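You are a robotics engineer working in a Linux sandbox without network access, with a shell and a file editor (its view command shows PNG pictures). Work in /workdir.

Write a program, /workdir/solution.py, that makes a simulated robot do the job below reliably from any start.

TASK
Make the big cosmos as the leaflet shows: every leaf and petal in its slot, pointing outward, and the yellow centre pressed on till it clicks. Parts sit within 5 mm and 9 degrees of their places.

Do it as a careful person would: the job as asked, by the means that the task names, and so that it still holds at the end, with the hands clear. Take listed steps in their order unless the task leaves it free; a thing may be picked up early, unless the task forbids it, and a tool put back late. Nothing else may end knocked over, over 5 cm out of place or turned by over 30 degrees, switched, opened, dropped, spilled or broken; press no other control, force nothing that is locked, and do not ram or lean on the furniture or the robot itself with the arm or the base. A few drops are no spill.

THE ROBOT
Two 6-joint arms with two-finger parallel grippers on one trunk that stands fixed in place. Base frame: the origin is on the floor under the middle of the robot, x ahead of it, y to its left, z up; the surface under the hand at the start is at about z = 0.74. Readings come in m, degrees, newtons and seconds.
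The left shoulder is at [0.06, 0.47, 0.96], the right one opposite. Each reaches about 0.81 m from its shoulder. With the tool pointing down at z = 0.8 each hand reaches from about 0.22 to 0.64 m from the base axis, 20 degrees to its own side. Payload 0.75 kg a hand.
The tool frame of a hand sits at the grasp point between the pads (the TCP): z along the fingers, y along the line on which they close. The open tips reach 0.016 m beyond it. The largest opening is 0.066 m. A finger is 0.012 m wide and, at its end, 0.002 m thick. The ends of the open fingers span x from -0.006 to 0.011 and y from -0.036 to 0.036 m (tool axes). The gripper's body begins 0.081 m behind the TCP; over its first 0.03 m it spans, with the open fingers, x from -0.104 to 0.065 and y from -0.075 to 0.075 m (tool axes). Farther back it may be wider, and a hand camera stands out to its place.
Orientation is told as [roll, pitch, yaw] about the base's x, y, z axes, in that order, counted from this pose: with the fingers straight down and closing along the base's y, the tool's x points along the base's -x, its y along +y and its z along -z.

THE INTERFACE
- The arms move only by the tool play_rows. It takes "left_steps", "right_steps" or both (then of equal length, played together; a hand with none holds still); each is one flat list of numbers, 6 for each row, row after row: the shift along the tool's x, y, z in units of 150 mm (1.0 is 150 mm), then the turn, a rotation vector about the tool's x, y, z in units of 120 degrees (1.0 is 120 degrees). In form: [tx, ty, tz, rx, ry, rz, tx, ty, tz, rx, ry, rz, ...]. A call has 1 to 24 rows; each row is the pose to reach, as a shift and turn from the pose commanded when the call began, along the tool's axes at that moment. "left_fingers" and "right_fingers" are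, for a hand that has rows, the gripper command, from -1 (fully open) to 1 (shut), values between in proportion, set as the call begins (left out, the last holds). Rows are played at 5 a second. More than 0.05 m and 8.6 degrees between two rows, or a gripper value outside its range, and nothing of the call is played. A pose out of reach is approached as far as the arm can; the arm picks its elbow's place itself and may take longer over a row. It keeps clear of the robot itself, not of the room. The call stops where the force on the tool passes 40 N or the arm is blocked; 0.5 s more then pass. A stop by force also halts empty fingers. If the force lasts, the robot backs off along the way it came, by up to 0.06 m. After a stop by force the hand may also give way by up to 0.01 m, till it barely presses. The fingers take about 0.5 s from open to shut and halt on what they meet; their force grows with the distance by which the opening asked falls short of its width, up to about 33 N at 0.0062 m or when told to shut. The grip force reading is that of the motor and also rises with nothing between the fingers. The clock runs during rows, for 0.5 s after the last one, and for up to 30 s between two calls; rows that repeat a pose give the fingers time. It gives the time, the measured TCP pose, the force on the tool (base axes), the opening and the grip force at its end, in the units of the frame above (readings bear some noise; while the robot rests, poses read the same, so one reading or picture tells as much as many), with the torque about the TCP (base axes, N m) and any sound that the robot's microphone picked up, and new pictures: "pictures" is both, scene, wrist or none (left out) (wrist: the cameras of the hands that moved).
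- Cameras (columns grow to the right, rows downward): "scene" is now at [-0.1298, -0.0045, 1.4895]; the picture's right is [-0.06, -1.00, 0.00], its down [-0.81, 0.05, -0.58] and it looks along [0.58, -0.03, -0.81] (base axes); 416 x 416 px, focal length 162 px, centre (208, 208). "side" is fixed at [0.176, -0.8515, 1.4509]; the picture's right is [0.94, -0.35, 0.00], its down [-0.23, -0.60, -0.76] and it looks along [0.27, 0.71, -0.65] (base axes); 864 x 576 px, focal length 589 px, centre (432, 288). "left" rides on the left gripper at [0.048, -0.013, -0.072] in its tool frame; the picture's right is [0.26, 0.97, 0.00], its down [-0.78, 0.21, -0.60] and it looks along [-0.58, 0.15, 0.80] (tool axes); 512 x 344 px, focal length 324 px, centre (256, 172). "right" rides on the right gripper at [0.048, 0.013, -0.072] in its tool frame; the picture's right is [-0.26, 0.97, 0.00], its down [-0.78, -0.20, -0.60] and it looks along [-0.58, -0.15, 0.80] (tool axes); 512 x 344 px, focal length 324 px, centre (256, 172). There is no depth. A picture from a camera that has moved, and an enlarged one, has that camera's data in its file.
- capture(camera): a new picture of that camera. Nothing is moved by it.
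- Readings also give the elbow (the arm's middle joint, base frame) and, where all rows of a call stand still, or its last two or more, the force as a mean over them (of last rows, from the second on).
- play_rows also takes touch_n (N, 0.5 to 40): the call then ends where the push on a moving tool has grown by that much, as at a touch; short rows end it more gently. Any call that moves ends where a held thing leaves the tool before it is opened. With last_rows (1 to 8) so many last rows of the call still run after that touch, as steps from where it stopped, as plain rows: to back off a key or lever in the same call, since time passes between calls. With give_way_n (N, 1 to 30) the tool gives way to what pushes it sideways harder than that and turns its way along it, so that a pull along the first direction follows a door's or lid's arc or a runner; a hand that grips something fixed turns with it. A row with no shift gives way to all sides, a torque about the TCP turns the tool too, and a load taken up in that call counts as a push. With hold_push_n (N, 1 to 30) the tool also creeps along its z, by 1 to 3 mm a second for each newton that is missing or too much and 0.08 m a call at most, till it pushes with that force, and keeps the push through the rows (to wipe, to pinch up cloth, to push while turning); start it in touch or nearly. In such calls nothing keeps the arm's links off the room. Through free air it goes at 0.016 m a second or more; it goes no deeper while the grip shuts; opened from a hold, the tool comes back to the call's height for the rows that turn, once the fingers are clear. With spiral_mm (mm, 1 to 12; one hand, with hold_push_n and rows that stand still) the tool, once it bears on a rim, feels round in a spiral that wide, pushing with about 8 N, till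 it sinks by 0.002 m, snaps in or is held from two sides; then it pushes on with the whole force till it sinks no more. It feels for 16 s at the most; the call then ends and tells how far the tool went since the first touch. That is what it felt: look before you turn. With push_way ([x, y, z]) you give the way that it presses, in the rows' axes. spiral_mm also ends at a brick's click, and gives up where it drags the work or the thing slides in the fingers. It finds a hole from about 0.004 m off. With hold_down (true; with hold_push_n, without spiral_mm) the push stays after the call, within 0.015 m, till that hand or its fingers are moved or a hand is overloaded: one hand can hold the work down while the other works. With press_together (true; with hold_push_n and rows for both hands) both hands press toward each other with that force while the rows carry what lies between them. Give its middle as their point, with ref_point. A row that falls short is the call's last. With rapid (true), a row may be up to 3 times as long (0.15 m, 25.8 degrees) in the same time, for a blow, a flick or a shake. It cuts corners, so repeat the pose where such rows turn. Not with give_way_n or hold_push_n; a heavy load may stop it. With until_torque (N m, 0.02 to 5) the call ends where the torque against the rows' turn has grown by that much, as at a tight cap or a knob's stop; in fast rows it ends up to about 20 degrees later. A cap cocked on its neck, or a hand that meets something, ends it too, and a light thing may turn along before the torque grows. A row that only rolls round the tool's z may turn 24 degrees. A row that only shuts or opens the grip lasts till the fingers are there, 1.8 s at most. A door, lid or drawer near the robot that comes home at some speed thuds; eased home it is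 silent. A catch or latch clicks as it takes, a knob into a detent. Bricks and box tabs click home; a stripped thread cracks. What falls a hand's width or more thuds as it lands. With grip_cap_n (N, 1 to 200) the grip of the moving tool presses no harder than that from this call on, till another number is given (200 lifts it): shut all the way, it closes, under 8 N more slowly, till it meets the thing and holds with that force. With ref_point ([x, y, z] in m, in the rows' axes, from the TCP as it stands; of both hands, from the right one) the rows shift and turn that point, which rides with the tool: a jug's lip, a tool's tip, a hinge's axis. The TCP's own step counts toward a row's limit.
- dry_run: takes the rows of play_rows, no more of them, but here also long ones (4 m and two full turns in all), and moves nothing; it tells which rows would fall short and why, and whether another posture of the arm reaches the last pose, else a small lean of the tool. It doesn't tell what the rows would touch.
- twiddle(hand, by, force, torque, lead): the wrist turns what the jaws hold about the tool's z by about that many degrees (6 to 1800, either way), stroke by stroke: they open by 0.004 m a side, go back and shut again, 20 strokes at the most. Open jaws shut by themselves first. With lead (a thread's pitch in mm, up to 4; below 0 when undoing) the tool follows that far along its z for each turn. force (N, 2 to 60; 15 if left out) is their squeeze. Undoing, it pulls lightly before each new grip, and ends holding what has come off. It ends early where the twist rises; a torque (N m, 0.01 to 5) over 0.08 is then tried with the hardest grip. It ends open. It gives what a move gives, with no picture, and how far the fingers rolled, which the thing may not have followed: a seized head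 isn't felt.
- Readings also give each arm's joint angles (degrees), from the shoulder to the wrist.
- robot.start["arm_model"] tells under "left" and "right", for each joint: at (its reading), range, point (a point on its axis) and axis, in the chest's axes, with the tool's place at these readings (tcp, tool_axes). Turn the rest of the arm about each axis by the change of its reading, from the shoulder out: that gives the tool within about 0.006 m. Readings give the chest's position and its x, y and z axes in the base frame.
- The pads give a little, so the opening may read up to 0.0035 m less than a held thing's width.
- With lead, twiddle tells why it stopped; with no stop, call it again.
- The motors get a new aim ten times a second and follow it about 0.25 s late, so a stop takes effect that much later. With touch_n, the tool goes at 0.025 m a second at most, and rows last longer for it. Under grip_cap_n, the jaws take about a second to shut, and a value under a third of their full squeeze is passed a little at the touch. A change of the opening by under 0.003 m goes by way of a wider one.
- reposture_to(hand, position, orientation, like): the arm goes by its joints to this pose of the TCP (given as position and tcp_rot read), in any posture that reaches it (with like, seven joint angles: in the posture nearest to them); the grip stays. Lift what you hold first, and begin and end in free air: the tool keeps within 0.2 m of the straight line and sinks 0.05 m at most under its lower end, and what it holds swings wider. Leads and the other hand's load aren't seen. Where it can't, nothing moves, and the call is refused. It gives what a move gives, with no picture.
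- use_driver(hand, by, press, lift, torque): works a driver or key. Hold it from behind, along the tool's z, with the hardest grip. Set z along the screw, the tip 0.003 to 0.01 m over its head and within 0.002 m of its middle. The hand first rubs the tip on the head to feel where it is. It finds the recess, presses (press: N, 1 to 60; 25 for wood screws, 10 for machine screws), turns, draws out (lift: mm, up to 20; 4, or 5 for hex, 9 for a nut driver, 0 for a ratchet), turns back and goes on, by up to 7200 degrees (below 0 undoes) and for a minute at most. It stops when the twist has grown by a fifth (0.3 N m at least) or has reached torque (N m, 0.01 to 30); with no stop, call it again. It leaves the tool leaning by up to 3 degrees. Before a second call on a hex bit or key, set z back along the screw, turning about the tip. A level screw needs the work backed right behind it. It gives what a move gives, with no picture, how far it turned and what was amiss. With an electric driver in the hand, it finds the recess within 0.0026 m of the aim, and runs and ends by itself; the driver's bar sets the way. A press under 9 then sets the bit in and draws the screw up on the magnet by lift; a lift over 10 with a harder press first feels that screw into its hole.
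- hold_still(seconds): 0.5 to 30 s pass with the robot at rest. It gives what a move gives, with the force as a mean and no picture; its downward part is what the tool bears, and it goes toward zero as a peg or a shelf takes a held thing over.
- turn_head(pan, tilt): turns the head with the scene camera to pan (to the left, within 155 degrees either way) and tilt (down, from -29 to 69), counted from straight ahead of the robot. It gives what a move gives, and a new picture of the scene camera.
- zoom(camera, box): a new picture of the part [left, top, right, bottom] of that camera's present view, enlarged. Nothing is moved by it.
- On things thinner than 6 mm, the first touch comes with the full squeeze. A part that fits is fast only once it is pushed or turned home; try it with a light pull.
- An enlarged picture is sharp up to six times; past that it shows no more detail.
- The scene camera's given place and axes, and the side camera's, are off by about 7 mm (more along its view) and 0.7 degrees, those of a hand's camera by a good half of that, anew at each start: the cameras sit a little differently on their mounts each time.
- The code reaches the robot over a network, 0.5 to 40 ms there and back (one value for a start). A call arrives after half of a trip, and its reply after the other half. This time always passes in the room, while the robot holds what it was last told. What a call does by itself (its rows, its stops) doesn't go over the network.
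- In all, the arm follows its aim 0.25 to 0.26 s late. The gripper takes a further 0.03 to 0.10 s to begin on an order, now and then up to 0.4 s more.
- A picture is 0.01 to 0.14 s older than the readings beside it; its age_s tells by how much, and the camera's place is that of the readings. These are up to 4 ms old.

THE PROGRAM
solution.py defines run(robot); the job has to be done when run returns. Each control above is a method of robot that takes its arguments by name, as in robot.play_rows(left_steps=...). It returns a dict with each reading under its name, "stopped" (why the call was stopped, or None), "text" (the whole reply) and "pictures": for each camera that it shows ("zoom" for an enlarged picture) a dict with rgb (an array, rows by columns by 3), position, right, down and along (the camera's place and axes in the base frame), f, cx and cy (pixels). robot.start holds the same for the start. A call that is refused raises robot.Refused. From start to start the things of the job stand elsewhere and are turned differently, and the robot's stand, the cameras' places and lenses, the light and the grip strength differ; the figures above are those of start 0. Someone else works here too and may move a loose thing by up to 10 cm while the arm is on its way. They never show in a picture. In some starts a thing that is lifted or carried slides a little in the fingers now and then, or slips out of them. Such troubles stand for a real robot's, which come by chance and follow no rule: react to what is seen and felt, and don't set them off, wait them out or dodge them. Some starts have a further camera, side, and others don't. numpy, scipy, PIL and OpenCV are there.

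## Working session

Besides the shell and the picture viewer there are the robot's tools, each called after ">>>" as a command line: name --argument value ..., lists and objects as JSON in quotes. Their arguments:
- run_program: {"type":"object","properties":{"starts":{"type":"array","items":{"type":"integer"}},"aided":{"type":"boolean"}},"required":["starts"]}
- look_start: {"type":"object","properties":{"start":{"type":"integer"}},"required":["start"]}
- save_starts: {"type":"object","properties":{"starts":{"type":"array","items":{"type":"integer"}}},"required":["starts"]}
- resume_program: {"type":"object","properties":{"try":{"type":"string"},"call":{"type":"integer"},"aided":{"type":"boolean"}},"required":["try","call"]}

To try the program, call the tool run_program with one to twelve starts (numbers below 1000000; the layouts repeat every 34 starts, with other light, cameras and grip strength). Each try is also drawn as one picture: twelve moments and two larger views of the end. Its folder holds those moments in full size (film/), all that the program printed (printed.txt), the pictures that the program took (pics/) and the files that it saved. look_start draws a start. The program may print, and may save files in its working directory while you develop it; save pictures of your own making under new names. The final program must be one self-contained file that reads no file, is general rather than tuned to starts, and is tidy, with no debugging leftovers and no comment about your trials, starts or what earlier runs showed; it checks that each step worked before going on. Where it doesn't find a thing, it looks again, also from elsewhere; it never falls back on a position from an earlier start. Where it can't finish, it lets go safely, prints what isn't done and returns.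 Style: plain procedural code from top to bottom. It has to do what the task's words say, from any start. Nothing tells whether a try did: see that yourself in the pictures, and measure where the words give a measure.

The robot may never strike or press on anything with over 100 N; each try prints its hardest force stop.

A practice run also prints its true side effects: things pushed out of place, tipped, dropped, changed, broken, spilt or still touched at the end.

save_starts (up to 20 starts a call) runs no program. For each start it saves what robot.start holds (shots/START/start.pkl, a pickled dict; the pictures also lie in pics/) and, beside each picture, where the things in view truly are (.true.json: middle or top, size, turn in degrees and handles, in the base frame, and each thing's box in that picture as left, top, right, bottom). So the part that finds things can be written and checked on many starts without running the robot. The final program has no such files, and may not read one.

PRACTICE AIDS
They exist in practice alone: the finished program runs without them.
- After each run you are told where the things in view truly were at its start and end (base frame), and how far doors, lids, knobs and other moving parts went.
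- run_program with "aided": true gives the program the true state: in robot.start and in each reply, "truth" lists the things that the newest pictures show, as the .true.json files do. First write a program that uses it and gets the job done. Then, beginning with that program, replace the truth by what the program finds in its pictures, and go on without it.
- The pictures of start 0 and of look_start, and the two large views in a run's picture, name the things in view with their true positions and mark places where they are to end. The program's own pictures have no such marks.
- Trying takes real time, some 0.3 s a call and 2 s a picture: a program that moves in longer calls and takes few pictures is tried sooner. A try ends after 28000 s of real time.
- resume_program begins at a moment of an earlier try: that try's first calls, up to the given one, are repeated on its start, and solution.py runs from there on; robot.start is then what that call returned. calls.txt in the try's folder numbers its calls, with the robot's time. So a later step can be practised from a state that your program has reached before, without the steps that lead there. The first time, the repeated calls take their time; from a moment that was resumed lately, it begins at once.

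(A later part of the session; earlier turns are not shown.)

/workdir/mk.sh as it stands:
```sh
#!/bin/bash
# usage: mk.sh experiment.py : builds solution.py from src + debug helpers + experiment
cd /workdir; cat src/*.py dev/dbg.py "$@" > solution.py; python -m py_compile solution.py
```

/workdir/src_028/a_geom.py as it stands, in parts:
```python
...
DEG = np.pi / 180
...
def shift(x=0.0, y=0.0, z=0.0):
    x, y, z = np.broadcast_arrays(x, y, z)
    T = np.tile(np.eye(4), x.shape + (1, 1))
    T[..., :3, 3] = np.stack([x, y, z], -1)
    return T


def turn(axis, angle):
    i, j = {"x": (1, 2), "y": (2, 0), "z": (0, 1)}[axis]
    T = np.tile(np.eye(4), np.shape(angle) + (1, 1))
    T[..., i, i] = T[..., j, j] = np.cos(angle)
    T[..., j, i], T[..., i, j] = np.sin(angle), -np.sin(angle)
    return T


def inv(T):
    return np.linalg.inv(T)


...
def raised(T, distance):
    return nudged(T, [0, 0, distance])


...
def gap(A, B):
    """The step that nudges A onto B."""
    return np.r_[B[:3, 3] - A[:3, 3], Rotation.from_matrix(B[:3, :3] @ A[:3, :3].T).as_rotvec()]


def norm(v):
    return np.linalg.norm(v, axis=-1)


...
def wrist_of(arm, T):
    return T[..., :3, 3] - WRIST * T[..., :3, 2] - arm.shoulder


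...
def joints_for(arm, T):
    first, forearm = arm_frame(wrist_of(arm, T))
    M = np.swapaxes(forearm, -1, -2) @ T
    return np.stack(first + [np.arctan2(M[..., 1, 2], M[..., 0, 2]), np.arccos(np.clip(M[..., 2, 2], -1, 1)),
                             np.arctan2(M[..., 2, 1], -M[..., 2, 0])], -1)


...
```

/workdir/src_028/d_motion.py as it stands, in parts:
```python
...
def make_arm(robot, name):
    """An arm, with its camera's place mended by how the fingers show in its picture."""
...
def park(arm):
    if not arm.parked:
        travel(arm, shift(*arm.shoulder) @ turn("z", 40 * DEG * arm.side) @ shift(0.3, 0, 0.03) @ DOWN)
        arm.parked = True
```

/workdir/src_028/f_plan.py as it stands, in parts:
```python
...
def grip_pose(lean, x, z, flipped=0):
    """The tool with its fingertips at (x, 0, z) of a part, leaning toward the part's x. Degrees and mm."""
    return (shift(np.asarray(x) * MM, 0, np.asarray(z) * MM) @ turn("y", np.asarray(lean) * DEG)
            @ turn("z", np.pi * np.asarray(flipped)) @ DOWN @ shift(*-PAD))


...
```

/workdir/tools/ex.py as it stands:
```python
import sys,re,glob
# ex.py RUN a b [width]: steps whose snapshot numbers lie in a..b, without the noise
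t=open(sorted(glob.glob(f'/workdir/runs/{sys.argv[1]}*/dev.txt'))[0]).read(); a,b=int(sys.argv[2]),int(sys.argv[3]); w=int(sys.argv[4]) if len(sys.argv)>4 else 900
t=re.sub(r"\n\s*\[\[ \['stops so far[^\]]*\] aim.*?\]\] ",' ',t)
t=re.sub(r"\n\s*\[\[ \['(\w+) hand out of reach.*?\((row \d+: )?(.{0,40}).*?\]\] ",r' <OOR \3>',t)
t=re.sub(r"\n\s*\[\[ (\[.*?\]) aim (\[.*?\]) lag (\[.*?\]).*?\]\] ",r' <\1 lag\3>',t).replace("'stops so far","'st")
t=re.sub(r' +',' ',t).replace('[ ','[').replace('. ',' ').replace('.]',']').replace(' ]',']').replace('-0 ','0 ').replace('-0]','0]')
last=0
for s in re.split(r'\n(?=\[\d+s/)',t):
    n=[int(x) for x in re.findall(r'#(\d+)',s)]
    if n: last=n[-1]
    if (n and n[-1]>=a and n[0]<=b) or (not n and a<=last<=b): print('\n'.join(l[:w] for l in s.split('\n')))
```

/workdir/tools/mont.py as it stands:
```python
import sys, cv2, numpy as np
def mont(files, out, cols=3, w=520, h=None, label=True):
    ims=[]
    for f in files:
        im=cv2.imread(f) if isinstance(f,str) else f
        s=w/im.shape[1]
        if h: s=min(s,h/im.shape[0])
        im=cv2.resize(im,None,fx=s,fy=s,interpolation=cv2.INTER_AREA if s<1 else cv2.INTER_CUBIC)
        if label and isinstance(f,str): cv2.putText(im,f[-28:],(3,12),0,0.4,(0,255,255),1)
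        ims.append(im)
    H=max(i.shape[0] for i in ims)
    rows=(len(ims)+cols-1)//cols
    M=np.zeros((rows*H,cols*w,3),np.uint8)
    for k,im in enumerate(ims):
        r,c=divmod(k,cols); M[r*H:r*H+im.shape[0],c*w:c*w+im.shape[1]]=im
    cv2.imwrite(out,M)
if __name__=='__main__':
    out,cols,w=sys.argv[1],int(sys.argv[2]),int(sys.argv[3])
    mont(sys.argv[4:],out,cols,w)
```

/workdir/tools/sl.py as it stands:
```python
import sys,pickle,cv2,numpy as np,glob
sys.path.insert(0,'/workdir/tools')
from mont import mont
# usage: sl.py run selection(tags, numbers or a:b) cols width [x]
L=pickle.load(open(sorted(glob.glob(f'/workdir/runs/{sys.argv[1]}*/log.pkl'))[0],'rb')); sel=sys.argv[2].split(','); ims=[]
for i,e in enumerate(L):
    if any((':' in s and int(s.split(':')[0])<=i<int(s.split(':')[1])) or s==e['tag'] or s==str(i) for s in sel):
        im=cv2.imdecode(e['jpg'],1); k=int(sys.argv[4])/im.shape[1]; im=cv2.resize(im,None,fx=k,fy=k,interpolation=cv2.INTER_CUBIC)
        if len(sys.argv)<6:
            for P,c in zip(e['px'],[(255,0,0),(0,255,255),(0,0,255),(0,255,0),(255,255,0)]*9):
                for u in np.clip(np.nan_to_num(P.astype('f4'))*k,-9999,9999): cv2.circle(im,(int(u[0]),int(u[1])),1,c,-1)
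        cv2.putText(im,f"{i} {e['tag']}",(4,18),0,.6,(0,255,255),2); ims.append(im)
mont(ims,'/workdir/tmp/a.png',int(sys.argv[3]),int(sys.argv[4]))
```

```bash
cd /workdir; cat runs/028_start52/dev.txt | cut -c1-200 | head -80
```

```text
[60s/9] SURVEY #0 stand [607. 198.] -3 le0.94 le0.93 la0.97 la0.93 la0.91 la0.90 la0.89 la0.88 la0.87 la0.87 sm0.98 sm0.93 sm0.87 sm0.86 sm0.80 ce0.98  @7
[81s/9] TAKE left leaf [606.  68.] up[-59   3  80] grip4 -14[-2.4  0.  20. ] askew30 cost2.54 w0.570 stand #1 0.91 [-34.8  -9.   -2.5  -0. ] tw[-3.9 -0.4 -1.7] see #2 [0.8] [ 4. -0.  4.  4.  2.  2.] f
[132s/56] SET DOWN risk0.0 [400. 375. 762.] 90  @33
[159s/73] TAKE left leaf [400. 375.] up[-55   0  82] grip54 5f[33.  0. 37.] askew0 cost0.13 w0.351 see #6 [0.95] [ 9.  4.  0. -1. -0.  1.] fol #7 0.38 [-15.  -1.  -8.   1.   1.  -0.] fol #8 0.93 [ 0. 
[188s/98] INSERT leaf 1 w0.534 held #11 0.84  d [-0.1 -0.2  0.2 -0.2]  stand #12 0.95 [ 1.5  0.5  1.2 -0.3] tw[-3.8  0.4 -1.6] held #13 0.91  d [0.  0.2 0.  0. ]  stand #15 0.74 [-0.8 -1.3  0.6 -0.2] 
    PUSH from [ 1.  -0.   9.3]  sunk [ 1.6  0.2 -3.3] 6x held #18 0.91  d [-0. -0. -0. -0.]  held #19 0.91  d [-0.  0.  0. -0.]  held #20 0.91  d [ 0.   0.1 -0.   0. ]  => True [  0.8   1.  -13.6]  st
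[237s/122] SLIDE to [557. 230.] 135 stand #23 0.85 [ 1.  -2.1  2.7 -0.2] tw[-3.6  0.4 -1.6] 
  !! the stand is not where it was seen [0.95] {'stand': 0.88, 'part': 0.45, 'track': 1.89} #24
[281s/152] SURVEY #25 stand [607. 198.] -3 le0.93 la0.97 la0.93 la0.91 la0.90 la0.89 la0.88 la0.88 la0.87 sm0.97 sm0.92 sm0.88 sm0.87 sm0.81 ce0.98  @88
[292s/152] SLIDE to [556. 233.] 132 stand #26 0.88 [-0.   0.2  0.3 -0.1] tw[-3.6  0.6 -1.5] 
  !! the stand is not where it was seen [0.98] {'stand': 0.88, 'part': 1.0, 'track': 1.97} #27
[349s/194] SURVEY #28 stand [607. 198.] -3 le0.93 la0.97 la0.92 la0.92 la0.91 la0.89 la0.89 la0.87 la0.84 sm0.98 sm0.93 sm0.85 sm0.82 sm0.81 ce0.98  @100
[370s/194] TAKE left large [481. 366.] up[ 3  5 99] grip4 -14[-2.4  0.  20. ] askew0 cost1.14 w0.377 see #29 [0.68, 0.6] [ 3. -0.  0.  0.  5.  1.] fol #30 0.88 [ 2. -7.  2. -3.  1. -0.] fol #31 0.89 [
[415s/231] SET DOWN risk0.0 
      [[ ["stopped in row 4 (left hand): the force on the tool changed by as much as was asked; the commanded pose now lies on the row's line, as far along as the tool got"] aim [ -7.3  25.5 118.6   4
[434s/246] SLIDE to [560. 233.] -135 stand #34 0.93 [-2.3  1.2 -6.8 -0.1] tw[-3.4 -0.3 -1.3] stand #35 0.91 [ 3.1 -4.7  9.6 -0.7] tw[-3.7  0.3 -0.7] at [0.7 0.3 0.2] shut15.4 
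[494s/285] SURVEY #36 stand [560. 236.] -133 le0.94 la0.96 la0.93 la0.91 la0.90 la0.90 la0.89 la0.88 la0.86 sm0.97 sm0.92 sm0.89 sm0.87 sm0.80 ce0.98  @144
[496s/285] TAKE right leaf [ 661. -146.] up[-59   2  80] grip3 -7f[-3.8  0.  19.2] askew0 cost2.89 w0.571 see #37 [0.95] [-28.   6.  -2.  -0.   1.  -2.] fol #38 1.0 [-3.  5.  1.  1. -0.  0.] fol #39 0
[525s/314] SET DOWN risk1.0 [575. 125. 742.] -150
[588s/336] SURVEY #41 stand [560. 236.] -133 le0.98 la0.97 la0.94 la0.91 la0.90 la0.89 la0.88 la0.88 la0.87 sm0.98 sm0.93 sm0.88 sm0.80 sm0.79 ce0.98  @171
[590s/336] TAKE left leaf [589. 116.] up[-52 -62  57] grip2 -7[-3.8  0.  19.2] askew39 cost5.09 w0.583 see #42 [1.01] [ 0.  2.  1.  0.  6. -2.] fol #43 0.85 [ 1. -1.  4. -0. -1.  0.] fol #44 0.83 [-0.
[621s/371] SET DOWN risk0.0 [575.  75. 742.] 180  @191
[638s/383] TAKE left leaf [575.  75.] up[-55   0  82] grip54 5f[33.  0. 37.] askew0 cost0.13 w0.518 see #46 [0.82] [-2.  3. -3.  0. -2. -0.] fol #47 0.93 [  1. -10.   7.   0.   1.   0.] fol #48 0.92 [
[669s/411] INSERT leaf 0 w0.489 held #51 0.86  d [-0.2 -0.1 -0.2 -0.2]  stand #52 0.93 [-4.3  2.6 -1.8 -0.5] tw[-3.8  0.  -1.3] held #53 0.86  d [0.2 0.2 0.2 0.3]  stand #55 0.65 [-0.9 -1.   0.3 -0. ]
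    PUSH from [ 1.2  0.1 10. ]  sunk [ 2.6 -0.9 -3.4] 5x held #58 0.88  d [-0.1 -0.1 -0.1 -0.2]  held #59 0.88  d [-0.1 -0.  -0.  -0.1]  held #60 0.88  d [-2.6  0.2 -1.8 -3.2]  => True [  2.2   0.2 -1
[743s/437] SURVEY #63 stand [560. 236.] -133 la0.97 la0.94 la0.91 la0.90 la0.89 la0.89 la0.88 la0.86 sm0.97 sm0.93 sm0.88 sm0.83 sm0.80 ce0.98  @237
[782s/437] TAKE left large [446. 449.] up[-29   7  95] grip8 -34[-1.5  0.  20. ] askew0 cost1.18 w0.400 see #64 [0.93, 0.76] [10. -0. -4.  0.  6. -1.] fol #65 0.93 [-7.  5. -4.  0. -1.  0.] fol #66 0.
[819s/483] SET DOWN risk0.0 [400. 450. 761.] -90  @261
[835s/495] TAKE left large [495. 512.] up[ 2  5 99] grip8 -34[-1.5  0.  20. ] askew8 cost1.66 w0.319 see #69 [0.94, 0.76] [  5. -11.   4.  -3.   3.   0.] 
      [[ [] aim [ 10.7  14.9 134.3 -81.6  13.4 107.9] lag [ 0.7  1.1  0.2 -2.7  0.1  3.7] sag [-0.  -0.1 -0.1  0.2 -0.2  0.1] ]] fol #70 0.93 [-8. -5. -5.  0.  3. -0.] fol #71 0.95 [0. 0. 0. 0. 0. 0.]
[862s/517] SET DOWN risk0.0 [475.  75. 741.] -30  @284
[881s/532] TAKE left large [488. 439.] up[ 3  6 99] grip4 -14[-2.4  0.  20. ] askew0 cost4.16 w0.370 see #74 [0.95, 0.09] [-0.  6.  6. -2.  7.  0.] fol #75 0.9 [ 1. -5. -2. -1. -1. -0.] fol #76 0.91 [
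[905s/550] SET DOWN risk2.3 [525. 100. 741.] 0
[936s/571] SURVEY #78 stand [560. 236.] -133 la0.96 la0.95 la0.93 la0.91 la0.90 la0.90 la0.89 la0.79 sm0.96 sm0.87 sm0.87 sm0.86 sm0.79 ce0.98  @310
[936s/571] SLIDE to [614. 382.] 147 stand #79 0.95 [-2.5  1.8 -5.9 -0.1] tw[-3.9 -0.5 -1. ] stand #80 0.93 [ 3.6 -4.7  8.8 -0.3] tw[-3.7 -0.  -0.9] at [1.4 0.5 2.1] shut15.6 
[1001s/610] SURVEY #81 stand [615. 385.] 147 la0.97 la0.95 la0.94 la0.93 la0.91 la0.90 la0.89 la0.87 sm0.97 sm0.88 sm0.86 sm0.83 sm0.78 ce0.98  @332
[1003s/610] TAKE left large [478. 110.] up[-47   1  87] grip6 -24[-2.  0. 20.] askew0 cost0.05 w0.534 see #82 [0.79, 0.73] [ 3.  8.  6.  0.  3. -1.] fol #83 0.95 [ 0.  7. -3. -0. -1. -0.] fol #84 1.0 
[1033s/642] INSERT large 4 w0.530 held #87 0.85  d [ 0.4  0.  -0.9  0.4]  
  !! the stand is not where it was seen [0.79, 0.73] {'stand': 0.87, 'part': 0.85, 'track': 1.93} #88
[1067s/654] SURVEY #89 stand [614. 385.] 147 la0.96 la0.95 la0.93 la0.92 la0.89 la0.87 la0.85 sm0.97 sm0.90 sm0.87 sm0.86 sm0.80 ce0.98  @356
[1067s/654] INSERT large 5 w0.530 held #90 0.76  d [ 0.2 -0.  -0.5 -0. ]  stand #91 0.81 [-11.2 -10.4   5.4  -0.6] tw[-3.5  0.4 -1.5] held #92 0.83  d [-0.2  0.1  0.4 -0.1]  
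  !! the stand is not where it was seen [0.98] {'stand': 0.88, 'part': 0.83, 'track': 2.02} #93
[1114s/677] SURVEY #94 stand [615. 385.] 147 la0.97 la0.95 la0.92 la0.90 la0.89 la0.88 la0.86 sm0.97 sm0.86 sm0.85 sm0.82 sm0.79 ce0.98  @369
[1114s/677] INSERT large 3 w0.555 held #95 0.88  d [-0.  -0.1 -0.1  0.1]  
  !! the stand is not where it was seen [0.98] {'stand': 0.89, 'part': 0.88, 'track': 1.93} #96
[1155s/698] SURVEY #97 stand [615. 385.] 147 la0.96 la0.96 la0.92 la0.91 la0.89 la0.88 la0.88 sm0.89 sm0.88 sm0.87 sm0.86 sm0.81 ce0.98  @377
[1155s/698] INSERT large 6 w0.556 held #98 0.85  d [ 0.1 -0.1 -0.2  0.1]  stand #99 0.81 [1.9 1.1 2.8 0.4] tw[-3.9  0.5 -1.4] held #100 0.81  d [-0.2  0.2  0.4 -0.2]  stand #102 0.9 [-0.2 -0.7  0.  -0
    PUSH from [ 0.6 -0.2  9.1]  sunk [-0.8 -0.2  1.2] 3x => False [-0.1 -1.6  1.1]  held #103 0.83  d [-0.1  0.1  0.1 -0.1]  stand #105 0.91 [-0.3  0.2  0.1 -0.1]  
    PUSH from [0.3 0.9 9.1]  sunk [-2.3  0.2 -1.8] 1x held #106 0.64  d [-0.2 -0.1  0.2 -0.1]  => True [ -2.1  -1.4 -13.2]  stand #107 0.77 [ 0.3 -0.   0.1  0. ]  SEAT #108 [0.93, 0.92, 0.29, 0.39] pr
[1200s/732] TAKE left large [473.  51.] up[-40   3  91] grip8 -34[-1.5  0.  20. ] askew0 cost0.09 w0.562 see #109 [0.67] [ 4.  4.  2.  1.  7. -1.] fol #110 0.95 [-4.  4. -2. -0. -3.  2.] fol #111 0.89
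[1217s/746] INSERT large 4 w0.507 held #113 0.86  d [-0.2  0.1  0.5  0. ]  
  !! the stand is not where it was seen [0.67] {'stand': 0.71, 'part': 0.86, 'track': 1.8} #114
[1242s/756] SURVEY #115 stand [615. 385.] 147 la0.95 la0.93 la0.92 la0.92 la0.89 la0.77 sm0.97 sm0.93 sm0.89 sm0.88 sm0.80 ce0.98  @425
[1242s/756] INSERT large 5 w0.503 held #116 0.92  d [-0.1  0.1  0.2 -0.2]  
  !! the stand is not where it was seen [0.98] {'stand': 0.77, 'part': 0.92, 'track': 1.68} #117
[1270s/771] SURVEY #118 stand [615. 385.] 147 la0.95 la0.93 la0.91 la0.91 la0.89 la0.84 sm0.98 sm0.93 sm0.88 sm0.87 sm0.81 ce0.98  @433
[1270s/771] INSERT large 3 w0.551 held #119 0.89  d [ 0.2 -0.1 -0.5  0.3]  
  !! the stand is not where it was seen [0.98] {'stand': 0.86, 'part': 0.89, 'track': 1.67} #120
[1303s/790] SURVEY #121 stand [615. 385.] 147 la0.94 la0.91 la0.91 la0.89 la0.89 la0.74 sm0.96 sm0.93 sm0.88 sm0.85 sm0.81 ce0.98  @441
[1303s/790] INSERT large 4 w0.507 held #122 0.78  d [0.  0.  0.  0.1]  
  !! the stand is not where it was seen [0.98] {'stand': 0.73, 'part': 0.78, 'track': 1.82} #123
[1348s/806] SURVEY #124 stand [615. 385.] 147 la0.96 la0.93 la0.91 la0.87 la0.87 la0.87 sm0.96 sm0.93 sm0.90 sm0.87 sm0.81 ce0.98  @449
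[1348s/806] INSERT large 5 w0.502 held #125 0.89  d [ 0.   0.  -0.1 -0.1]  
  !! the stand is not where it was seen [0.98] {'stand': 0.8, 'part': 0.89, 'track': 1.62} #126
[1388s/824] SURVEY #127 stand [615. 385.] 147 la0.96 la0.91 la0.91 la0.91 la0.89 la0.83 sm0.96 sm0.93 sm0.89 sm0.86 sm0.80 ce0.98  @457
[1388s/824] INSERT large 3 w0.552 held #128 0.86  d [ 0.2 -0.1 -0.4  0.2]  
  !! the stand is not where it was seen [0.98] {'stand': 0.89, 'part': 0.86, 'track': 1.57} #129
[1428s/844] SURVEY #130 stand [615. 385.] 147 la0.95 la0.93 la0.92 la0.91 la0.89 la0.86 sm0.97 sm0.89 sm0.89 sm0.86 sm0.81 ce0.98  @465
[1428s/844] INSERT large 4 w0.508 held #131 0.83  d [-0.   0.   0.   0.1]  
  !! the stand is not where it was seen [0.98] {'stand': 0.76, 'part': 0.83, 'track': 1.75} #132
[1476s/861] SURVEY #133 stand [615. 385.] 147 la0.96 la0.92 la0.91 la0.88 la0.85 la0.79 sm0.97 sm0.93 sm0.87 sm0.86 sm0.81 ce0.98  @473
[1477s/861] INSERT large 5 w0.501 held #134 0.86  d [-0.1  0.1  0.2 -0.1]  
  !! the stand is not where it was seen [0.98] {'stand': 0.83, 'part': 0.86, 'track': 1.62} #135
[1514s/879] SURVEY #136 stand [615. 385.] 147 la0.96 la0.93 la0.91 la0.89 la0.88 la0.87 sm0.97 sm0.92 sm0.88 sm0.81 sm0.80 ce0.98  @481
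[1514s/879] INSERT large 3 w0.553 held #137 0.89  d [ 0.1 -0.1 -0.2  0.1]  
  !! the stand is not where it was seen [0.98] {'stand': 0.88, 'part': 0.89, 'track': 1.52} #138
[1553s/900] SURVEY #139 stand [615. 385.] 147 la0.96 la0.94 la0.91 la0.89 la0.88 la0.73 sm0.96 sm0.92 sm0.86 sm0.85 sm0.82 ce0.98  @489
[1553s/900] INSERT large 4 w0.508 held #140 0.81  d [-0.   0.   0.   0.1]  
  !! the stand is not where it was seen [0.98] {'stand': 0.78, 'part': 0.81, 'track': 1.76} #141
```

```bash
cd /workdir; cat dev/dbg.py | head -60; cat dev/t_plan.py | head -30; cat tools/ed.py; cat dev/lim.py
cat > dev/x_near.py <<'EOF'

def run(robot):
    arms = [make_arm(robot, n) for n in ("left", "right")]
    arm = arms[0]
    park(arm)
    for (x, y) in ((0.255, 0.45), (0.24, 0.47), (0.22, 0.47)):
        for yaw in (0, 90, 180, -90):
            out = []
            for lean in (0, -7, -14, -24):
                T = shift(x, y, 0.78) @ turn("z", yaw * DEG) @ grip_pose(lean, 0, 0)
                q = joints_for(arm, T)
                path = [raised(T, 0.15), T]
                rows = [gap(np.eye(4), inv(arm.aim) @ P) / np.repeat([0.15, 120 * DEG], 3) for P in path]
                r = robot.dry_run(left_steps=np.ravel(rows).tolist())
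                print(x, y, yaw, lean, round(norm(wrist_of(arm, T)), 3), (q / DEG).round(), r["text"][:230].replace("\n", " | "))
EOF
./mk.sh dev/x_near.py
```

```text
import pickle, time
np.set_printoptions(precision=1, suppress=True, linewidth=170)
LOG = []
KIND = {"large petal": "large", "small petal": "small", "crepe leaf": "leaf"}
def show(step): return np.r_[step[:3] / MM, step[3:] / DEG].round(1)
def true_pose(t):
    if t["name"] == "flower stand": return shift(t["centre"][0], t["centre"][1], TABLE + STAND_H) @ turn("z", t["yaw"] * DEG)
    return shift(*t["centre"]) @ turn("z", t["yaw"] * DEG) @ turn("y", t["tilt"] * DEG) @ shift(-(t["size"][0] / 2 - HALF_X), 0, -t["size"][2] / 2)
def save(name="log.pkl"): pickle.dump(LOG, open(name, "wb"))
def paint(view, sets, k=1.5):
    im = cv2.resize(np.clip(view.rgb[..., ::-1], 0, 255).astype("u1"), None, fx=k, fy=k, interpolation=cv2.INTER_CUBIC)
    for P, c in zip(sets, [(255, 0, 0), (0, 255, 255), (0, 0, 255), (0, 255, 0), (255, 255, 0)] * 19):
        for u in np.clip(project(view, P) * k, -9999, 9999): cv2.circle(im, (int(u[0]), int(u[1])), 1, c, -1)
    return im
def outline(view, kind, T): return carry(T, part_edges(kind, (inv(T) @ view.T)[:3, 3])[0])
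exec(open('/workdir/dev/off.py').read())
import zlib,re,time
def states(run):
    d=sorted(glob.glob(f'/workdir/runs/{run}*'))[0]; S=load(d+'/states.pkl')
    for k in S:
        j=pickle.loads(zlib.decompress(S[k])); j.cells=j.cells.astype(int); j.fixed=heights_of(j.cells); j.may_slide=True; j.tilt=50; yield k,j
def g(G): return f"{np.degrees(np.arctan2(-G[0, 2], -G[2, 2])):.0f}{'f' if G[1, 1] < 0 else ''}"
if __name__=='__main__':
  for run in sys.argv[1:]:
    n=0
    for k,j in states(run):
        if any(a.kind for a in j.arms): continue
        n+=1
        if n%3!=1: continue
        j.goal=None; j.failed=[]; t0=time.time()
        try:
            p=next_pick(j); s=f'{p.arm.name} {p.part.kind} grip {p.grip} {g(p.pose)} cost {p.cost:.2f}' if p else 'slide'
        except Trouble as e: s=str(e)
        print(run,k,phase_of(j),int((~j.filled[phase_of(j)]).sum()),(j.stand[:2,3]/MM).round(),round(heading(j.stand)/DEG),'->',None if j.goal is None else ((j.goal[:2,3]/MM).round(),round(heading(j.goal)/DEG)),s,f'{time.time()-t0:.1f}s',flush=True)
def sub(path, old, new, cnt=1):
    path='/workdir/'+path; s=open(path).read(); assert s.count(old)>=1,(path,old)
    assert cnt!=1 or s.count(old)==1,('many',path,old)
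    open(path,'w').write(s.replace(old,new))
def redef(path, name, new):
    """replace top-level function name by new text"""
    import re
    path='/workdir/'+path; s=open(path).read(); a=s.index('\ndef '+name+'(')+1
    m=re.search(r'\n\n\n|\Z',s[a:]); b=a+m.start()
    tail=s[b:] if s[b:].strip() else '\n'
    open(path,'w').write((s[:a]+new.strip('\n')+tail) if new.strip() else s[:a].rstrip('\n')+tail)
LIMIT.update(secs=5500)
```

>>> run_program --starts '[35]'

```text
start 35: the program ran to its end; ended at 5 s after 49 calls; force stops 0; side effects: none; picture: runs/029_start35/film.png
truly, at the start (base frame, m): flower stand middle [0.445, 0.056, 0.816], turned 81.0 degrees; large petal middle [0.34, 0.436, 0.767], turned -1.0 degrees; large petal middle [0.338, 0.366, 0.767], turned -1.0 degrees; large petal middle [0.337, 0.296, 0.767], turned -1.0 degrees; large petal middle [0.335, 0.226, 0.767], turned -1.0 degrees; large petal middle [0.565, 0.51, 0.742], turned 93.0 degrees; large petal middle [0.525, 0.399, 0.742], turned -149.0 degrees; large petal middle [0.478, 0.294, 0.767], turned -1.0 degrees; large petal middle [0.483, 0.2, 0.752], turned -175.0 degrees; small petal middle [0.311, 0.135, 0.742], turned -13.0 degrees; small petal middle [0.34, -0.115, 0.752], turned 155.0 degrees; small petal middle [0.316, 0.046, 0.742], turned -56.0 degrees; small petal middle [0.608, -0.173, 0.742], turned 88.0 degrees; small petal middle [0.34, -0.373, 0.742], turned 51.0 degrees; crepe leaf middle [0.58, 0.01, 0.742], turned -94.0 degrees; crepe leaf middle [0.507, -0.411, 0.742], turned -123.0 degrees
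truly, at the end (base frame, m): flower stand middle [0.445, 0.056, 0.816], turned 81.0 degrees; large petal middle [0.34, 0.436, 0.767], turned -1.0 degrees; large petal middle [0.338, 0.366, 0.767], turned -1.0 degrees; large petal middle [0.337, 0.296, 0.767], turned -1.0 degrees; large petal middle [0.335, 0.226, 0.767], turned -1.0 degrees; large petal middle [0.565, 0.51, 0.742], turned 93.0 degrees; large petal middle [0.525, 0.399, 0.742], turned -149.0 degrees; large petal middle [0.478, 0.294, 0.767], turned -1.0 degrees; large petal middle [0.483, 0.2, 0.752], turned -175.0 degrees; small petal middle [0.311, 0.135, 0.742], turned -13.0 degrees; small petal middle [0.34, -0.115, 0.752], turned 155.0 degrees; small petal middle [0.316, 0.046, 0.742], turned -56.0 degrees; small petal middle [0.608, -0.173, 0.742], turned 88.0 degrees; small petal middle [0.34, -0.373, 0.742], turned 51.0 degrees; crepe leaf middle [0.58, 0.01, 0.742], turned -94.0 degrees; crepe leaf middle [0.507, -0.411, 0.742], turned -123.0 degrees
e arm would meet the robot's body; short by 0.055 m and 0.0 degrees; no clear posture reaches the last pose from here; it does with the tool turned by [-21.0, 19.0, 9.0] degrees about th
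0.22 0.47 180 0 0.161 [   0.   -7.  160.    0.   27. -180.] left hand would fall short: row 1, 2 (row 1: joint 6 at its end (1 is at the shoulder); short by 0.004 m and 2.0 degrees; no clear posture reaches the last pose from here; it does with the tool turned by [-21.0, 21.0, 0.0] degrees
0.22 0.47 180 -7 0.186 [   0.   -3.  155.    0.   34. -180.] left hand would fall short: row 1, 2 (row 1: joint 6 at its end (1 is at the shoulder); short by 0.005 m and 3.0 degrees; no clear posture reaches the last pose from here; it does with the tool turned by [-11.0, 11.0, 1.0] degrees
0.22 0.47 180 -14 0.211 [   0.    2.  150.    0.   41. -180.] left hand would fall short: row 1, 2 (row 1: joint 6 at its end (1 is at the shoulder); short by 0.006 m and 3.0 degrees; no clear posture reaches the last pose from here; it does with the tool turned by [15.0, 0.0, -4.0] degrees 
0.22 0.47 180 -24 0.246 [   0.    9.  143.    0.   51. -180.] left hand would fall short: row 1, 2 (row 1: joint 6 at its end (1 is at the shoulder); short by 0.006 m and 4.0 degrees; no clear posture reaches the last pose from here; it does with the tool turned by [14.0, 0.0, -6.0] degrees 
0.22 0.47 -90 0 0.164 [ -1.  -6. 160.   0.  27.  89.] left hand would fall short: row 2 (row 2: the arm would meet the robot's body; short by 0.053 m and 0.0 degrees; no clear posture reaches the last pose from here; it does with the tool turned by [0.0, 30.0, 0.0] degrees about the 
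0.22 0.47 -90 -7 0.166 [  8.  -6. 160. -15.  28. 111.] left hand would fall short: row 2 (row 2: the arm would meet the robot's body; short by 0.056 m and 0.0 degrees; no clear posture reaches the last pose from here; it does with the tool turned by [0.0, 30.0, -4.0] degrees about the
0.22 0.47 -90 -14 0.17 [ 17.  -4. 159. -26.  32. 130.] left hand would fall short: row 2 (row 2: the arm would meet the robot's body; short by 0.059 m and 0.0 degrees; no clear posture reaches the last pose from here; it does with the tool turned by [0.0, 29.0, -7.0] degrees about the
0.22 0.47 -90 -24 0.182 [ 28.   2. 156. -35.  39. 149.] left hand would fall short: row 2 (row 2: the arm would meet the robot's body; short by 0.063 m and 0.0 degrees; no clear posture reaches the last pose from here; it does with the tool turned by [0.0, 27.0, -12.0] degrees about th
```

```bash
cd /workdir; cut -c1-190 runs/029_start35/printed.txt | sed 's/left hand would//; s/no clear posture.*//' | head -34
```

```text
0.255 0.45 0 0 0.203 [ -6.  -1. 152.   0.  28.  -6.] every row is in reach
0.255 0.45 0 -7 0.177 [ -7.  -4. 157.   2.  20.  -9.] every row is in reach
0.255 0.45 0 -14 0.15 [ -8.  -7. 162.  10.  10. -18.] every row is in reach
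0.255 0.45 0 -24 0.113 [ -10.   -7.  170.  145.    7. -154.]  fall short: row 2 (row 2: the arm would meet the robot's body; short by 0.041 m and 0.0 degrees; 
0.255 0.45 90 0 0.199 [ -5.  -1. 153.   0.  28. -95.] every row is in reach
0.255 0.45 90 -7 0.203 [ -12.   -0.  152.   14.   30. -114.] every row is in reach
0.255 0.45 90 -14 0.209 [ -20.    2.  151.   24.   34. -130.] every row is in reach
0.255 0.45 90 -24 0.222 [ -28.    7.  148.   32.   42. -146.] every row is in reach
0.255 0.45 180 0 0.196 [ -6.  -2. 153.   0.  28. 174.]  fall short: row 1, 2 (row 1: joint 6 at its end (1 is at the shoulder); short by 0.011 m and 7.0 degrees; no clear post
0.255 0.45 180 -7 0.222 [ -5.   2. 148.  -1.  36. 176.]  fall short: row 1, 2 (row 1: joint 6 at its end (1 is at the shoulder); short by 0.011 m and 7.0 degrees; another post
0.255 0.45 180 -14 0.247 [ -5.   7. 143.  -2.  44. 177.]  fall short: row 1, 2 (row 1: joint 6 at its end (1 is at the shoulder); short by 0.011 m and 7.0 degrees; no clear po
0.255 0.45 180 -24 0.281 [ -4.  14. 136.  -2.  55. 177.]  fall short: row 1, 2 (row 1: joint 6 at its end (1 is at the shoulder); short by 0.011 m and 7.0 degrees; no clear po
0.255 0.45 -90 0 0.2 [ -7.  -1. 153.   0.  28.  83.] every row is in reach
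0.255 0.45 -90 -7 0.198 [  1.  -1. 153. -15.  29. 104.] every row is in reach
0.255 0.45 -90 -14 0.2 [  9.   1. 153. -27.  32. 122.] every row is in reach
0.255 0.45 -90 -24 0.206 [ 18.   5. 151. -38.  38. 142.] every row is in reach
0.24 0.47 0 0 0.187 [  0.  -3. 155.   0.  28.   0.] every row is in reach
0.24 0.47 0 -7 0.161 [  0.  -7. 160.   0.  19.   0.] every row is in reach
0.24 0.47 0 -14 0.135 [  0.  -9. 166.   0.  10.   0.]  fall short: row 2 (row 2: the arm would meet the robot's body; short by 0.026 m and 0.0 degrees; 
0.24 0.47 0 -24 0.097 [  0. -10. 173. 180.   7. 180.]  fall short: row 2 (row 2: the arm would meet the robot's body; short by 0.058 m and 0.0 degrees; 
0.24 0.47 90 0 0.184 [  1.  -3. 156.   0.  27. -89.]  fall short: row 2 (row 2: the arm would meet the robot's body; short by 0.009 m and 0.0 degrees; 
0.24 0.47 90 -7 0.185 [  -7.   -3.  156.   15.   29. -110.]  fall short: row 2 (row 2: the arm would meet the robot's body; short by 0.003 m and 0.0 degrees; 
0.24 0.47 90 -14 0.189 [ -15.   -1.  155.   26.   32. -128.]  fall short: row 2 (row 2: the arm would meet the robot's body; short by 0.006 m and 0.0 degrees; 
0.24 0.47 90 -24 0.2 [ -25.    4.  153.   35.   40. -146.]  fall short: row 2 (row 2: the arm would meet the robot's body; short by 0.005 m and 0.0 degrees; 
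0.24 0.47 180 0 0.18 [   0.   -4.  157.    0.   27. -180.]  fall short: row 1, 2 (row 1: joint 6 at its end (1 is at the shoulder); short by 0.004 m and 3.0 degrees; no clear 
0.24 0.47 180 -7 0.206 [   0.    0.  151.    0.   35. -180.]  fall short: row 1, 2 (row 1: joint 6 at its end (1 is at the shoulder); short by 0.005 m and 3.0 degrees; no clea
0.24 0.47 180 -14 0.231 [   0.    5.  146.    0.   43. -180.]  fall short: row 1, 2 (row 1: joint 6 at its end (1 is at the shoulder); short by 0.006 m and 3.0 degrees; no cle
0.24 0.47 180 -24 0.266 [   0.   12.  139.    0.   53. -180.]  fall short: row 1, 2 (row 1: joint 6 at its end (1 is at the shoulder); short by 0.006 m and 4.0 degrees; no cle
0.24 0.47 -90 0 0.184 [ -1.  -3. 156.   0.  27.  89.]  fall short: row 2 (row 2: the arm would meet the robot's body; short by 0.005 m and 0.0 degrees; 
0.24 0.47 -90 -7 0.185 [  7.  -3. 156. -15.  29. 110.]  fall short: row 2 (row 2: the arm would meet the robot's body; short by 0.008 m and 0.0 degrees; 
0.24 0.47 -90 -14 0.189 [ 15.  -1. 155. -26.  32. 128.]  fall short: row 2 (row 2: the arm would meet the robot's body; short by 0.012 m and 0.0 degrees; 
0.24 0.47 -90 -24 0.2 [ 25.   4. 153. -35.  40. 146.]  fall short: row 2 (row 2: the arm would meet the robot's body; short by 0.014 m and 0.0 degrees; 
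0.22 0.47 0 0 0.167 [  0.  -6. 159.   0.  27.   0.]  fall short: row 2 (row 2: the arm would meet the robot's body; short by 0.004 m and 0.0 degrees; 
0.22 0.47 0 -7 0.142 [  0. -10. 164.   0.  19.   0.]  fall short: row 2 (row 2: the arm would meet the robot's body; short by 0.03 m and 0.0 degrees; 
```

View /workdir/runs/028_start35/film.png

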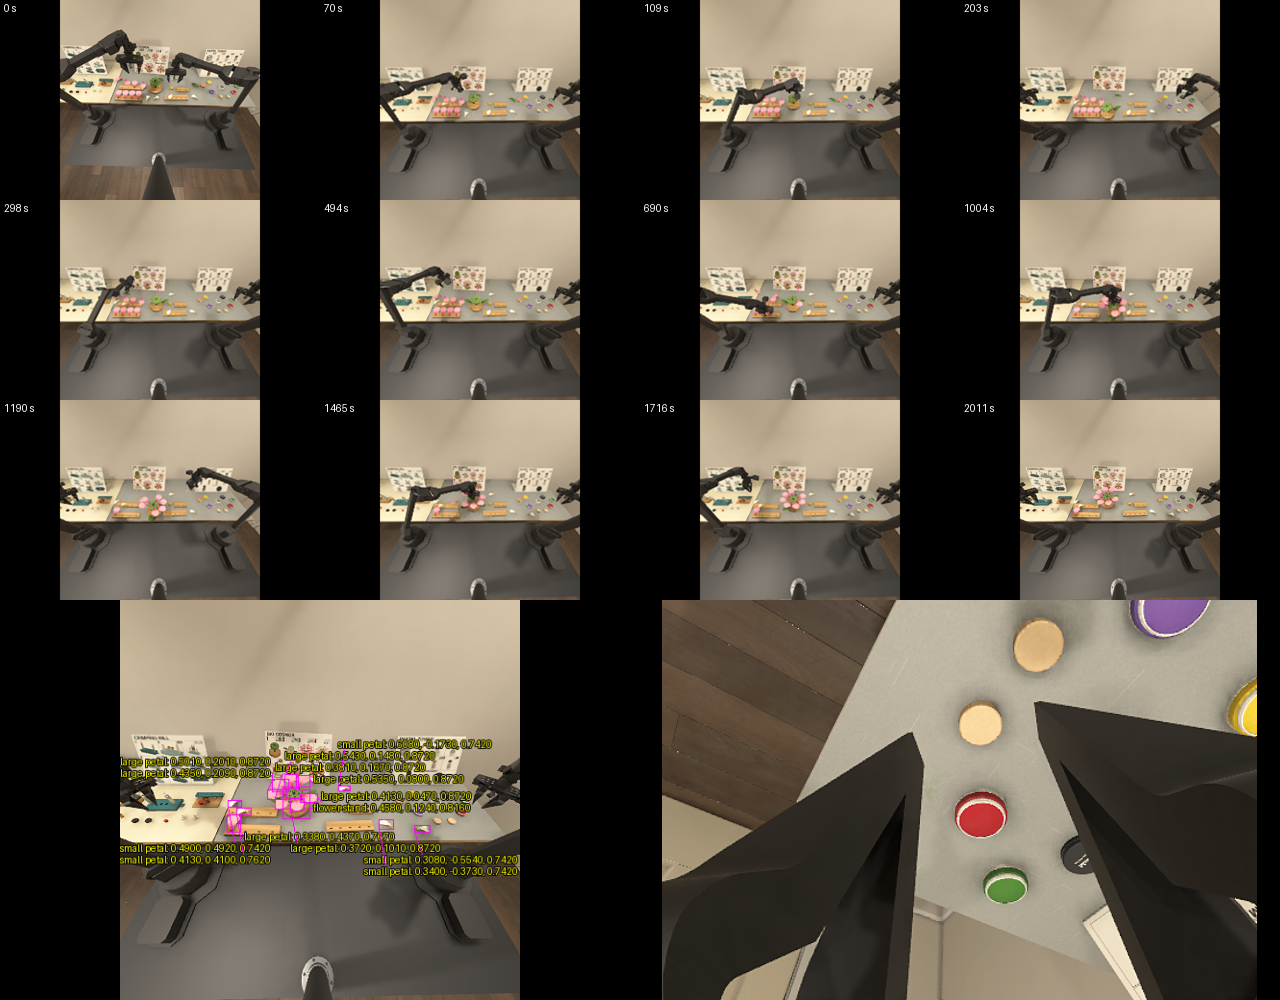

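```bash
cd /workdir; python tools/ex.py 028_start40 25 100 520
```

```text
[256s/141] SLIDE to [473 122] 161 stand #24 0.84 [5.7 -1 11.3 -0.3] tw[-3.9 -0.1 -2.6] stand #25 0.91 [-2.9 3.2 -8.2 0.3] tw[-4.2 -0.4 -2.6] at [0.8 -0.9 0.8] shut15.5 
[324s/190] SURVEY #26 stand [473 128] 164 le1.00 la0.96 la0.95 la0.95 la0.95 la0.94 la0.94 la0.94 la0.93 sm1.01 sm1.00 sm0.99 sm0.95 sm0.94 ce0.77 @106
[325s/190] TAKE right leaf [667 -90] up[-54 1 84] grip4 -14[-2.4 0 20] askew30 cost3.02 w0.586 see #27 [0.89] [4 5 2 2 1 1] fol #28 0.9 [-1 0 0 -1 0 0] fol #29 0.91 [0 1 0 0 0 0] 
 !! something is in the right hand's way [0.89] {'stand': 0.99, 'part': 0.91, 'track': 2.53} #30at [2.1 1.7 5.6] 
[388s/228] SURVEY #31 stand [473 128] 165 le0.93 la0.96 la0.95 la0.95 la0.94 la0.94 la0.94 la0.94 la0.93 sm1.01 sm0.99 sm0.99 sm0.95 sm0.95 ce0.77 @127
[392s/228] TAKE right leaf [668 -91] up[-52 1 84] grip2 -7[-3.8 0 19.2] askew30 cost3.52 w0.583 see #32 [0.97] [2 2 2 3 0 2] fol #33 0.89 [-1 -1 0 -1 0 0] fol #34 0.91 [0 1 0 0 0 0] at [1 -1.3 0.7] shut11.1 held #35 0.68 -8[-4.6 -0.3 14.1] d [0 0.6 -3.6 2] @143
[428s/260] SET DOWN risk0.0 [550 -100 742] 150 @152
[458s/281] TAKE left leaf [550 -100] up[-55 0 82] grip55 12f[33 0 37] askew0 cost0.28 w0.568 see #36 [0.97] [1 0 7 -1 0 0] fol #37 0.92 [-6 -7 1 0 0 0] fol #38 0.93 [0 0 0 0 0 0] fol #39 0.62 [1 1 0 0 0 0] at [-0.4 0.4 -0.2] shut39.3 held #40 0.88 12f[33.2 -0.5 35.8] d [-1.2 -0.9 -1 -0.2] @169
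[496s/312] INSERT leaf 0 w0.399 held #41 0.86 d [0 0 -0.1 -0.1] stand #42 0.93 [5 3.9 3.5 0] tw[-3.8 -0.5 -2.7] held #43 0.88 d [0 0 0.1 0.1] stand #45 0.88 [-0.6 -2.8 -1.4 -0.1] held #46 0.88 d [0 0 0 0] stand #47 0.76 [1.3 -1.1 -1 0.2] 
 PUSH from [0.8 0.5 11] sunk [3.9 -0.8 -1.5] 1x held #48 0.91 d [-4.2 0.3 -2.3 -4.9] => False [0.1 -0.9 1.5] held #49 0.91 d [-1.2 0 -0.7 -1.4] stand #51 0.86 [0.1 0.4 -1.4 0] held #52 0.91 d [-0.1 0 0 -0.1] stand #53 0.8 [0.6 1.5 -0.8 0.1] 
 PUSH from [-0.2 0.9 8.8] sunk [1.5 0.2 0.9] 7x held #54 0.89 d [-3.2 0.2 -2.2 -3.9] held #55 0.89 d [-7.9 0.4 -6.8 -10.6] => False [-7.5 0 3.5] 
[538s/337] SET DOWN risk0.0 <[] lag[0.3 2.2 -0.1 0.6 -0.4 -1.2]>
 !! the left arm was stopped: stopped in row 2 (left hand): the force on the tool passed its limit at 40 N (the readings are from after the stop); the commanded pose is now the measured one [0.97] {'stand': 0.8, 'part': 0.38, 'track': 1.72} #56
[603s/353] SURVEY #57 stand [475 126] 165 la0.96 la0.95 la0.95 la0.95 la0.94 la0.94 la0.94 la0.92 sm1.00 sm1.00 sm0.99 sm0.95 sm0.93 ce0.76 @208
[603s/353] SET DOWN risk0.0 
 !! the left arm was stopped: stopped in row 2 (left hand): the force on the tool passed its limit at 40 N (the readings are from after the stop); the commanded pose is now the measured one [0.76] {'stand': 0.99, 'part': 0.25, 'track': 2.5} #58
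[657s/381] SURVEY #59 stand [475 126] 165 la0.96 la0.96 la0.95 la0.95 la0.94 la0.94 la0.94 la0.92 sm1.01 sm1.00 sm0.99 sm0.96 sm0.93 ce0.78 @217
[657s/381] SET DOWN risk0.0 
 !! the left arm was stopped: stopped in row 2 (left hand): the held thing left the tool; the commanded pose is now the measured one [0.78] {'stand': 0.99, 'part': 0.32, 'track': 2.5} #60
[711s/409] SURVEY #61 stand [475 126] 165 le0.96 la0.97 la0.95 la0.95 la0.95 la0.94 la0.94 la0.94 la0.91 sm1.01 sm1.00 sm0.99 sm0.95 sm0.95 ce0.76 @228
[723s/409] TAKE left leaf [336 187] up[-11 -6 99] grip6 -24[-2 0 20] askew0 cost1.15 w0.335 see #62 [0.86] [14 14 -9 -23 35 -5] @230
[742s/432] TAKE left leaf [320 180] up[-43 -61 66] grip9 -34f[-1.5 0 20] askew0 cost1.07 w0.344 see #63 [0.87] [15 6 -20 1 10 1] 
 !! the leaf part was lost from sight [0.87] {'stand': 0.99, 'part': 0.25, 'track': 2.49} #64
[801s/453] SURVEY #65 stand [475 126] 165 le0.88 la0.95 la0.95 la0.95 la0.95 la0.95 la0.95 la0.93 la0.93 sm1.01 sm1.00 sm0.99 sm0.97 sm0.93 ce0.79 @242
[829s/453] TAKE left leaf [335 186] up[-19 -14 97] grip6 -24[-2 0 20] askew0 cost1.48 w0.343 see #66 [0.89] [13 12 -1 -18 36 -1] @244
[848s/479] TAKE left leaf [321 180] up[-55 -58 59] grip10 -48[-0.2 0 19.5] askew0 cost1.37 w0.323 see #67 [0.91] [20 10 0 -8 7 1] 
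 !! the leaf part was lost from sight [0.91] {'stand': 0.99, 'part': 0.15, 'track': 2.48} #68
[891s/500] SURVEY #69 stand [475 126] 165 le0.85 la0.97 la0.96 la0.95 la0.95 la0.95 la0.94 la0.93 la0.92 sm1.00 sm0.99 sm0.99 sm0.95 sm0.90 ce0.76 @256
[895s/500] TAKE left leaf [337 187] up[-13 -6 98] grip6 -24[-2 0 20] askew0 cost1.84 w0.337 see #70 [0.85] [13 14 -8 -25 36 -5] @258
[910s/517] TAKE left leaf [320 180] up[-43 -64 62] grip8 -34[-1.5 0 20] askew0 cost1.73 w0.353 see #71 [0.91] [20 10 -21 -1 4 0] 
 !! the leaf part was lost from sight [0.91] {'stand': 0.99, 'part': 0.21, 'track': 2.48} #72
[950s/540] SURVEY #73 stand [475 126] 165 le0.79 la0.97 la0.96 la0.96 la0.95 la0.95 la0.93 la0.93 la0.93 sm1.01 sm0.99 sm0.99 sm0.95 sm0.93 ce0.77 @270
[953s/540] TAKE left leaf [337 187] up[-11 -4 99] grip6 -24[-2 0 20] askew0 cost2.21 w0.336 see #74 [0.87] [14 13 -4 -24 40 -3] @272
[968s/556] TAKE left leaf [319 179] up[-49 -62 60] grip7 -24f[-2 0 20] askew0 cost1.97 w0.391 see #75 [0.84] [17 2 3 4 17 4] @274
[980s/562] TAKE left leaf [319 176] up[-70 -58 40] grip12 -62[1.2 0 19] askew0 cost2.28 w0.311 see #76 [0.89] [17 11 -2 -4 -2 1] 
 !! the leaf part was lost from sight [0.89] {'stand': 0.99, 'part': 0.19, 'track': 2.48} #77
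[1030s/584] SURVEY #78 stand [475 126] 165 le0.67 la0.95 la0.95 la0.95 la0.95 la0.94 la0.93 la0.93 la0.93 sm1.01 sm0.99 sm0.99 sm0.96 sm0.93 ce0.78 @286
[1034s/584] TAKE left leaf [336 187] up[-12 -6 98] grip6 -24[-2 0 20] askew0 cost2.94 w0.335 see #79 [0.9] [14 12 -2 -20 40 -1] @288
[1048s/602] TAKE left leaf [319 179] up[-53 -58 60] grip11 -48f[-0.2 0 19.5] askew0 cost2.67 w0.312 see #80 [0.86] [14 7 -23 -2 4 0] 
 !! the leaf part was lost from sight [0.86] {'stand': 0.99, 'part': 0.18, 'track': 2.48} #81
[1095s/622] SURVEY #82 stand [475 126] 165 le0.61 la0.96 la0.95 la0.95 la0.94 la0.94 la0.93 la0.93 la0.92 sm1.01 sm1.00 sm0.97 sm0.94 sm0.93 ce0.79 @300
[1097s/622] TAKE left leaf [337 187] up[-11 -6 99] grip6 -24[-2 0 20] askew0 cost3.32 w0.334 see #83 [0.85] [13 14 -8 -23 36 -5] @302
[1115s/641] TAKE left leaf [320 180] up[-44 -62 63] grip6 -24[-2 0 20] askew12 cost3.16 w0.361 see #84 [0.87] [19 12 -29 -1 0 0] 
 !! the leaf part was lost from sight [0.87] {'stand': 0.99, 'part': 0.2, 'track': 2.48} #85
[1158s/661] SURVEY #86 stand [475 126] 165 le0.54 la0.96 la0.96 la0.95 la0.95 la0.95 la0.94 la0.94 la0.93 sm1.01 sm1.00 sm1.00 sm0.95 sm0.93 ce0.76 @313
[1159s/661] TAKE left leaf [335 186] up[-14 -12 98] grip5 -14f[-2.4 0 20] askew12 cost3.92 w0.360 see #87 [0.84] [17 7 -7 -26 38 -6] @316
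[1177s/684] TAKE left leaf [319 180] up[-44 -70 55] grip5 -14f[-2.4 0 20] askew12 cost3.75 w0.396 see #88 [0.9] [15 4 -15 9 8 2] fol #89 0.19 [-2 8 -24 -12 -17 1] 
 !! the leaf part was lost from sight [0.9] {'stand': 0.99, 'part': 0.35, 'track': 2.48} #90
[1221s/718] SURVEY #91 stand [475 126] 165 le0.47 la0.96 la0.96 la0.96 la0.95 la0.94 la0.93 la0.93 la0.92 sm1.01 sm1.00 sm0.99 sm0.95 sm0.94 ce0.77 @332
[1223s/718] TAKE left leaf [337 186] up[-3 -6 99] grip4 -14[-2.4 0 20] askew0 cost3.97 w0.349 see #92 [0.9] [16 13 -2 -19 44 -2] @334
[1234s/731] TAKE left leaf [315 179] up[-49 -60 61] grip13 -62f[1.2 0 19] askew12 cost3.87 w0.279 see #93 [0.84] [16 11 -37 -3 -3 -2] 
 !! the leaf part was lost from sight [0.84] {'stand': 0.99, 'part': 0.28, 'track': 2.49} #94
[1269s/752] SURVEY #95 stand [475 126] 165 le0.42 la0.96 la0.96 la0.95 la0.95 la0.95 la0.94 la0.94 la0.93 sm1.01 sm1.00 sm0.99 sm0.96 sm0.93 ce0.99 @347
[1271s/752] TAKE left leaf [336 187] up[-13 -7 98] grip4 -14[-2.4 0 20] askew0 cost4.62 w0.371 see #96 [0.74] [10 11 -8 -7 0 -6] 
 !! the leaf part was lost from sight [0.74] {'stand': 0.99, 'part': 0.19, 'track': 2.48} #97
[1305s/777] SURVEY #98 stand [475 126] 165 la0.96 la0.96 la0.95 la0.95 la0.94 la0.94 la0.92 la0.84 sm1.01 sm1.00 sm0.99 sm0.95 sm0.91 ce0.76 @358
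[1305s/777] SLIDE to [442 42] 114 stand #99 0.94 [-1.8 0.8 -2 0.1] tw[-4.1 -0.4 -2.2] stand #100 0.93 [2.6 -1.5 5.8 -0.4] tw[-4 -0.2 -2.2] at [1 1 0.1] shut15.5 
```

```bash
cd /workdir; python tools/sl.py 028_start40 46,48,54,55,62,63,64,67,68,88,89,96 3 500
```

```text
(no output)
```

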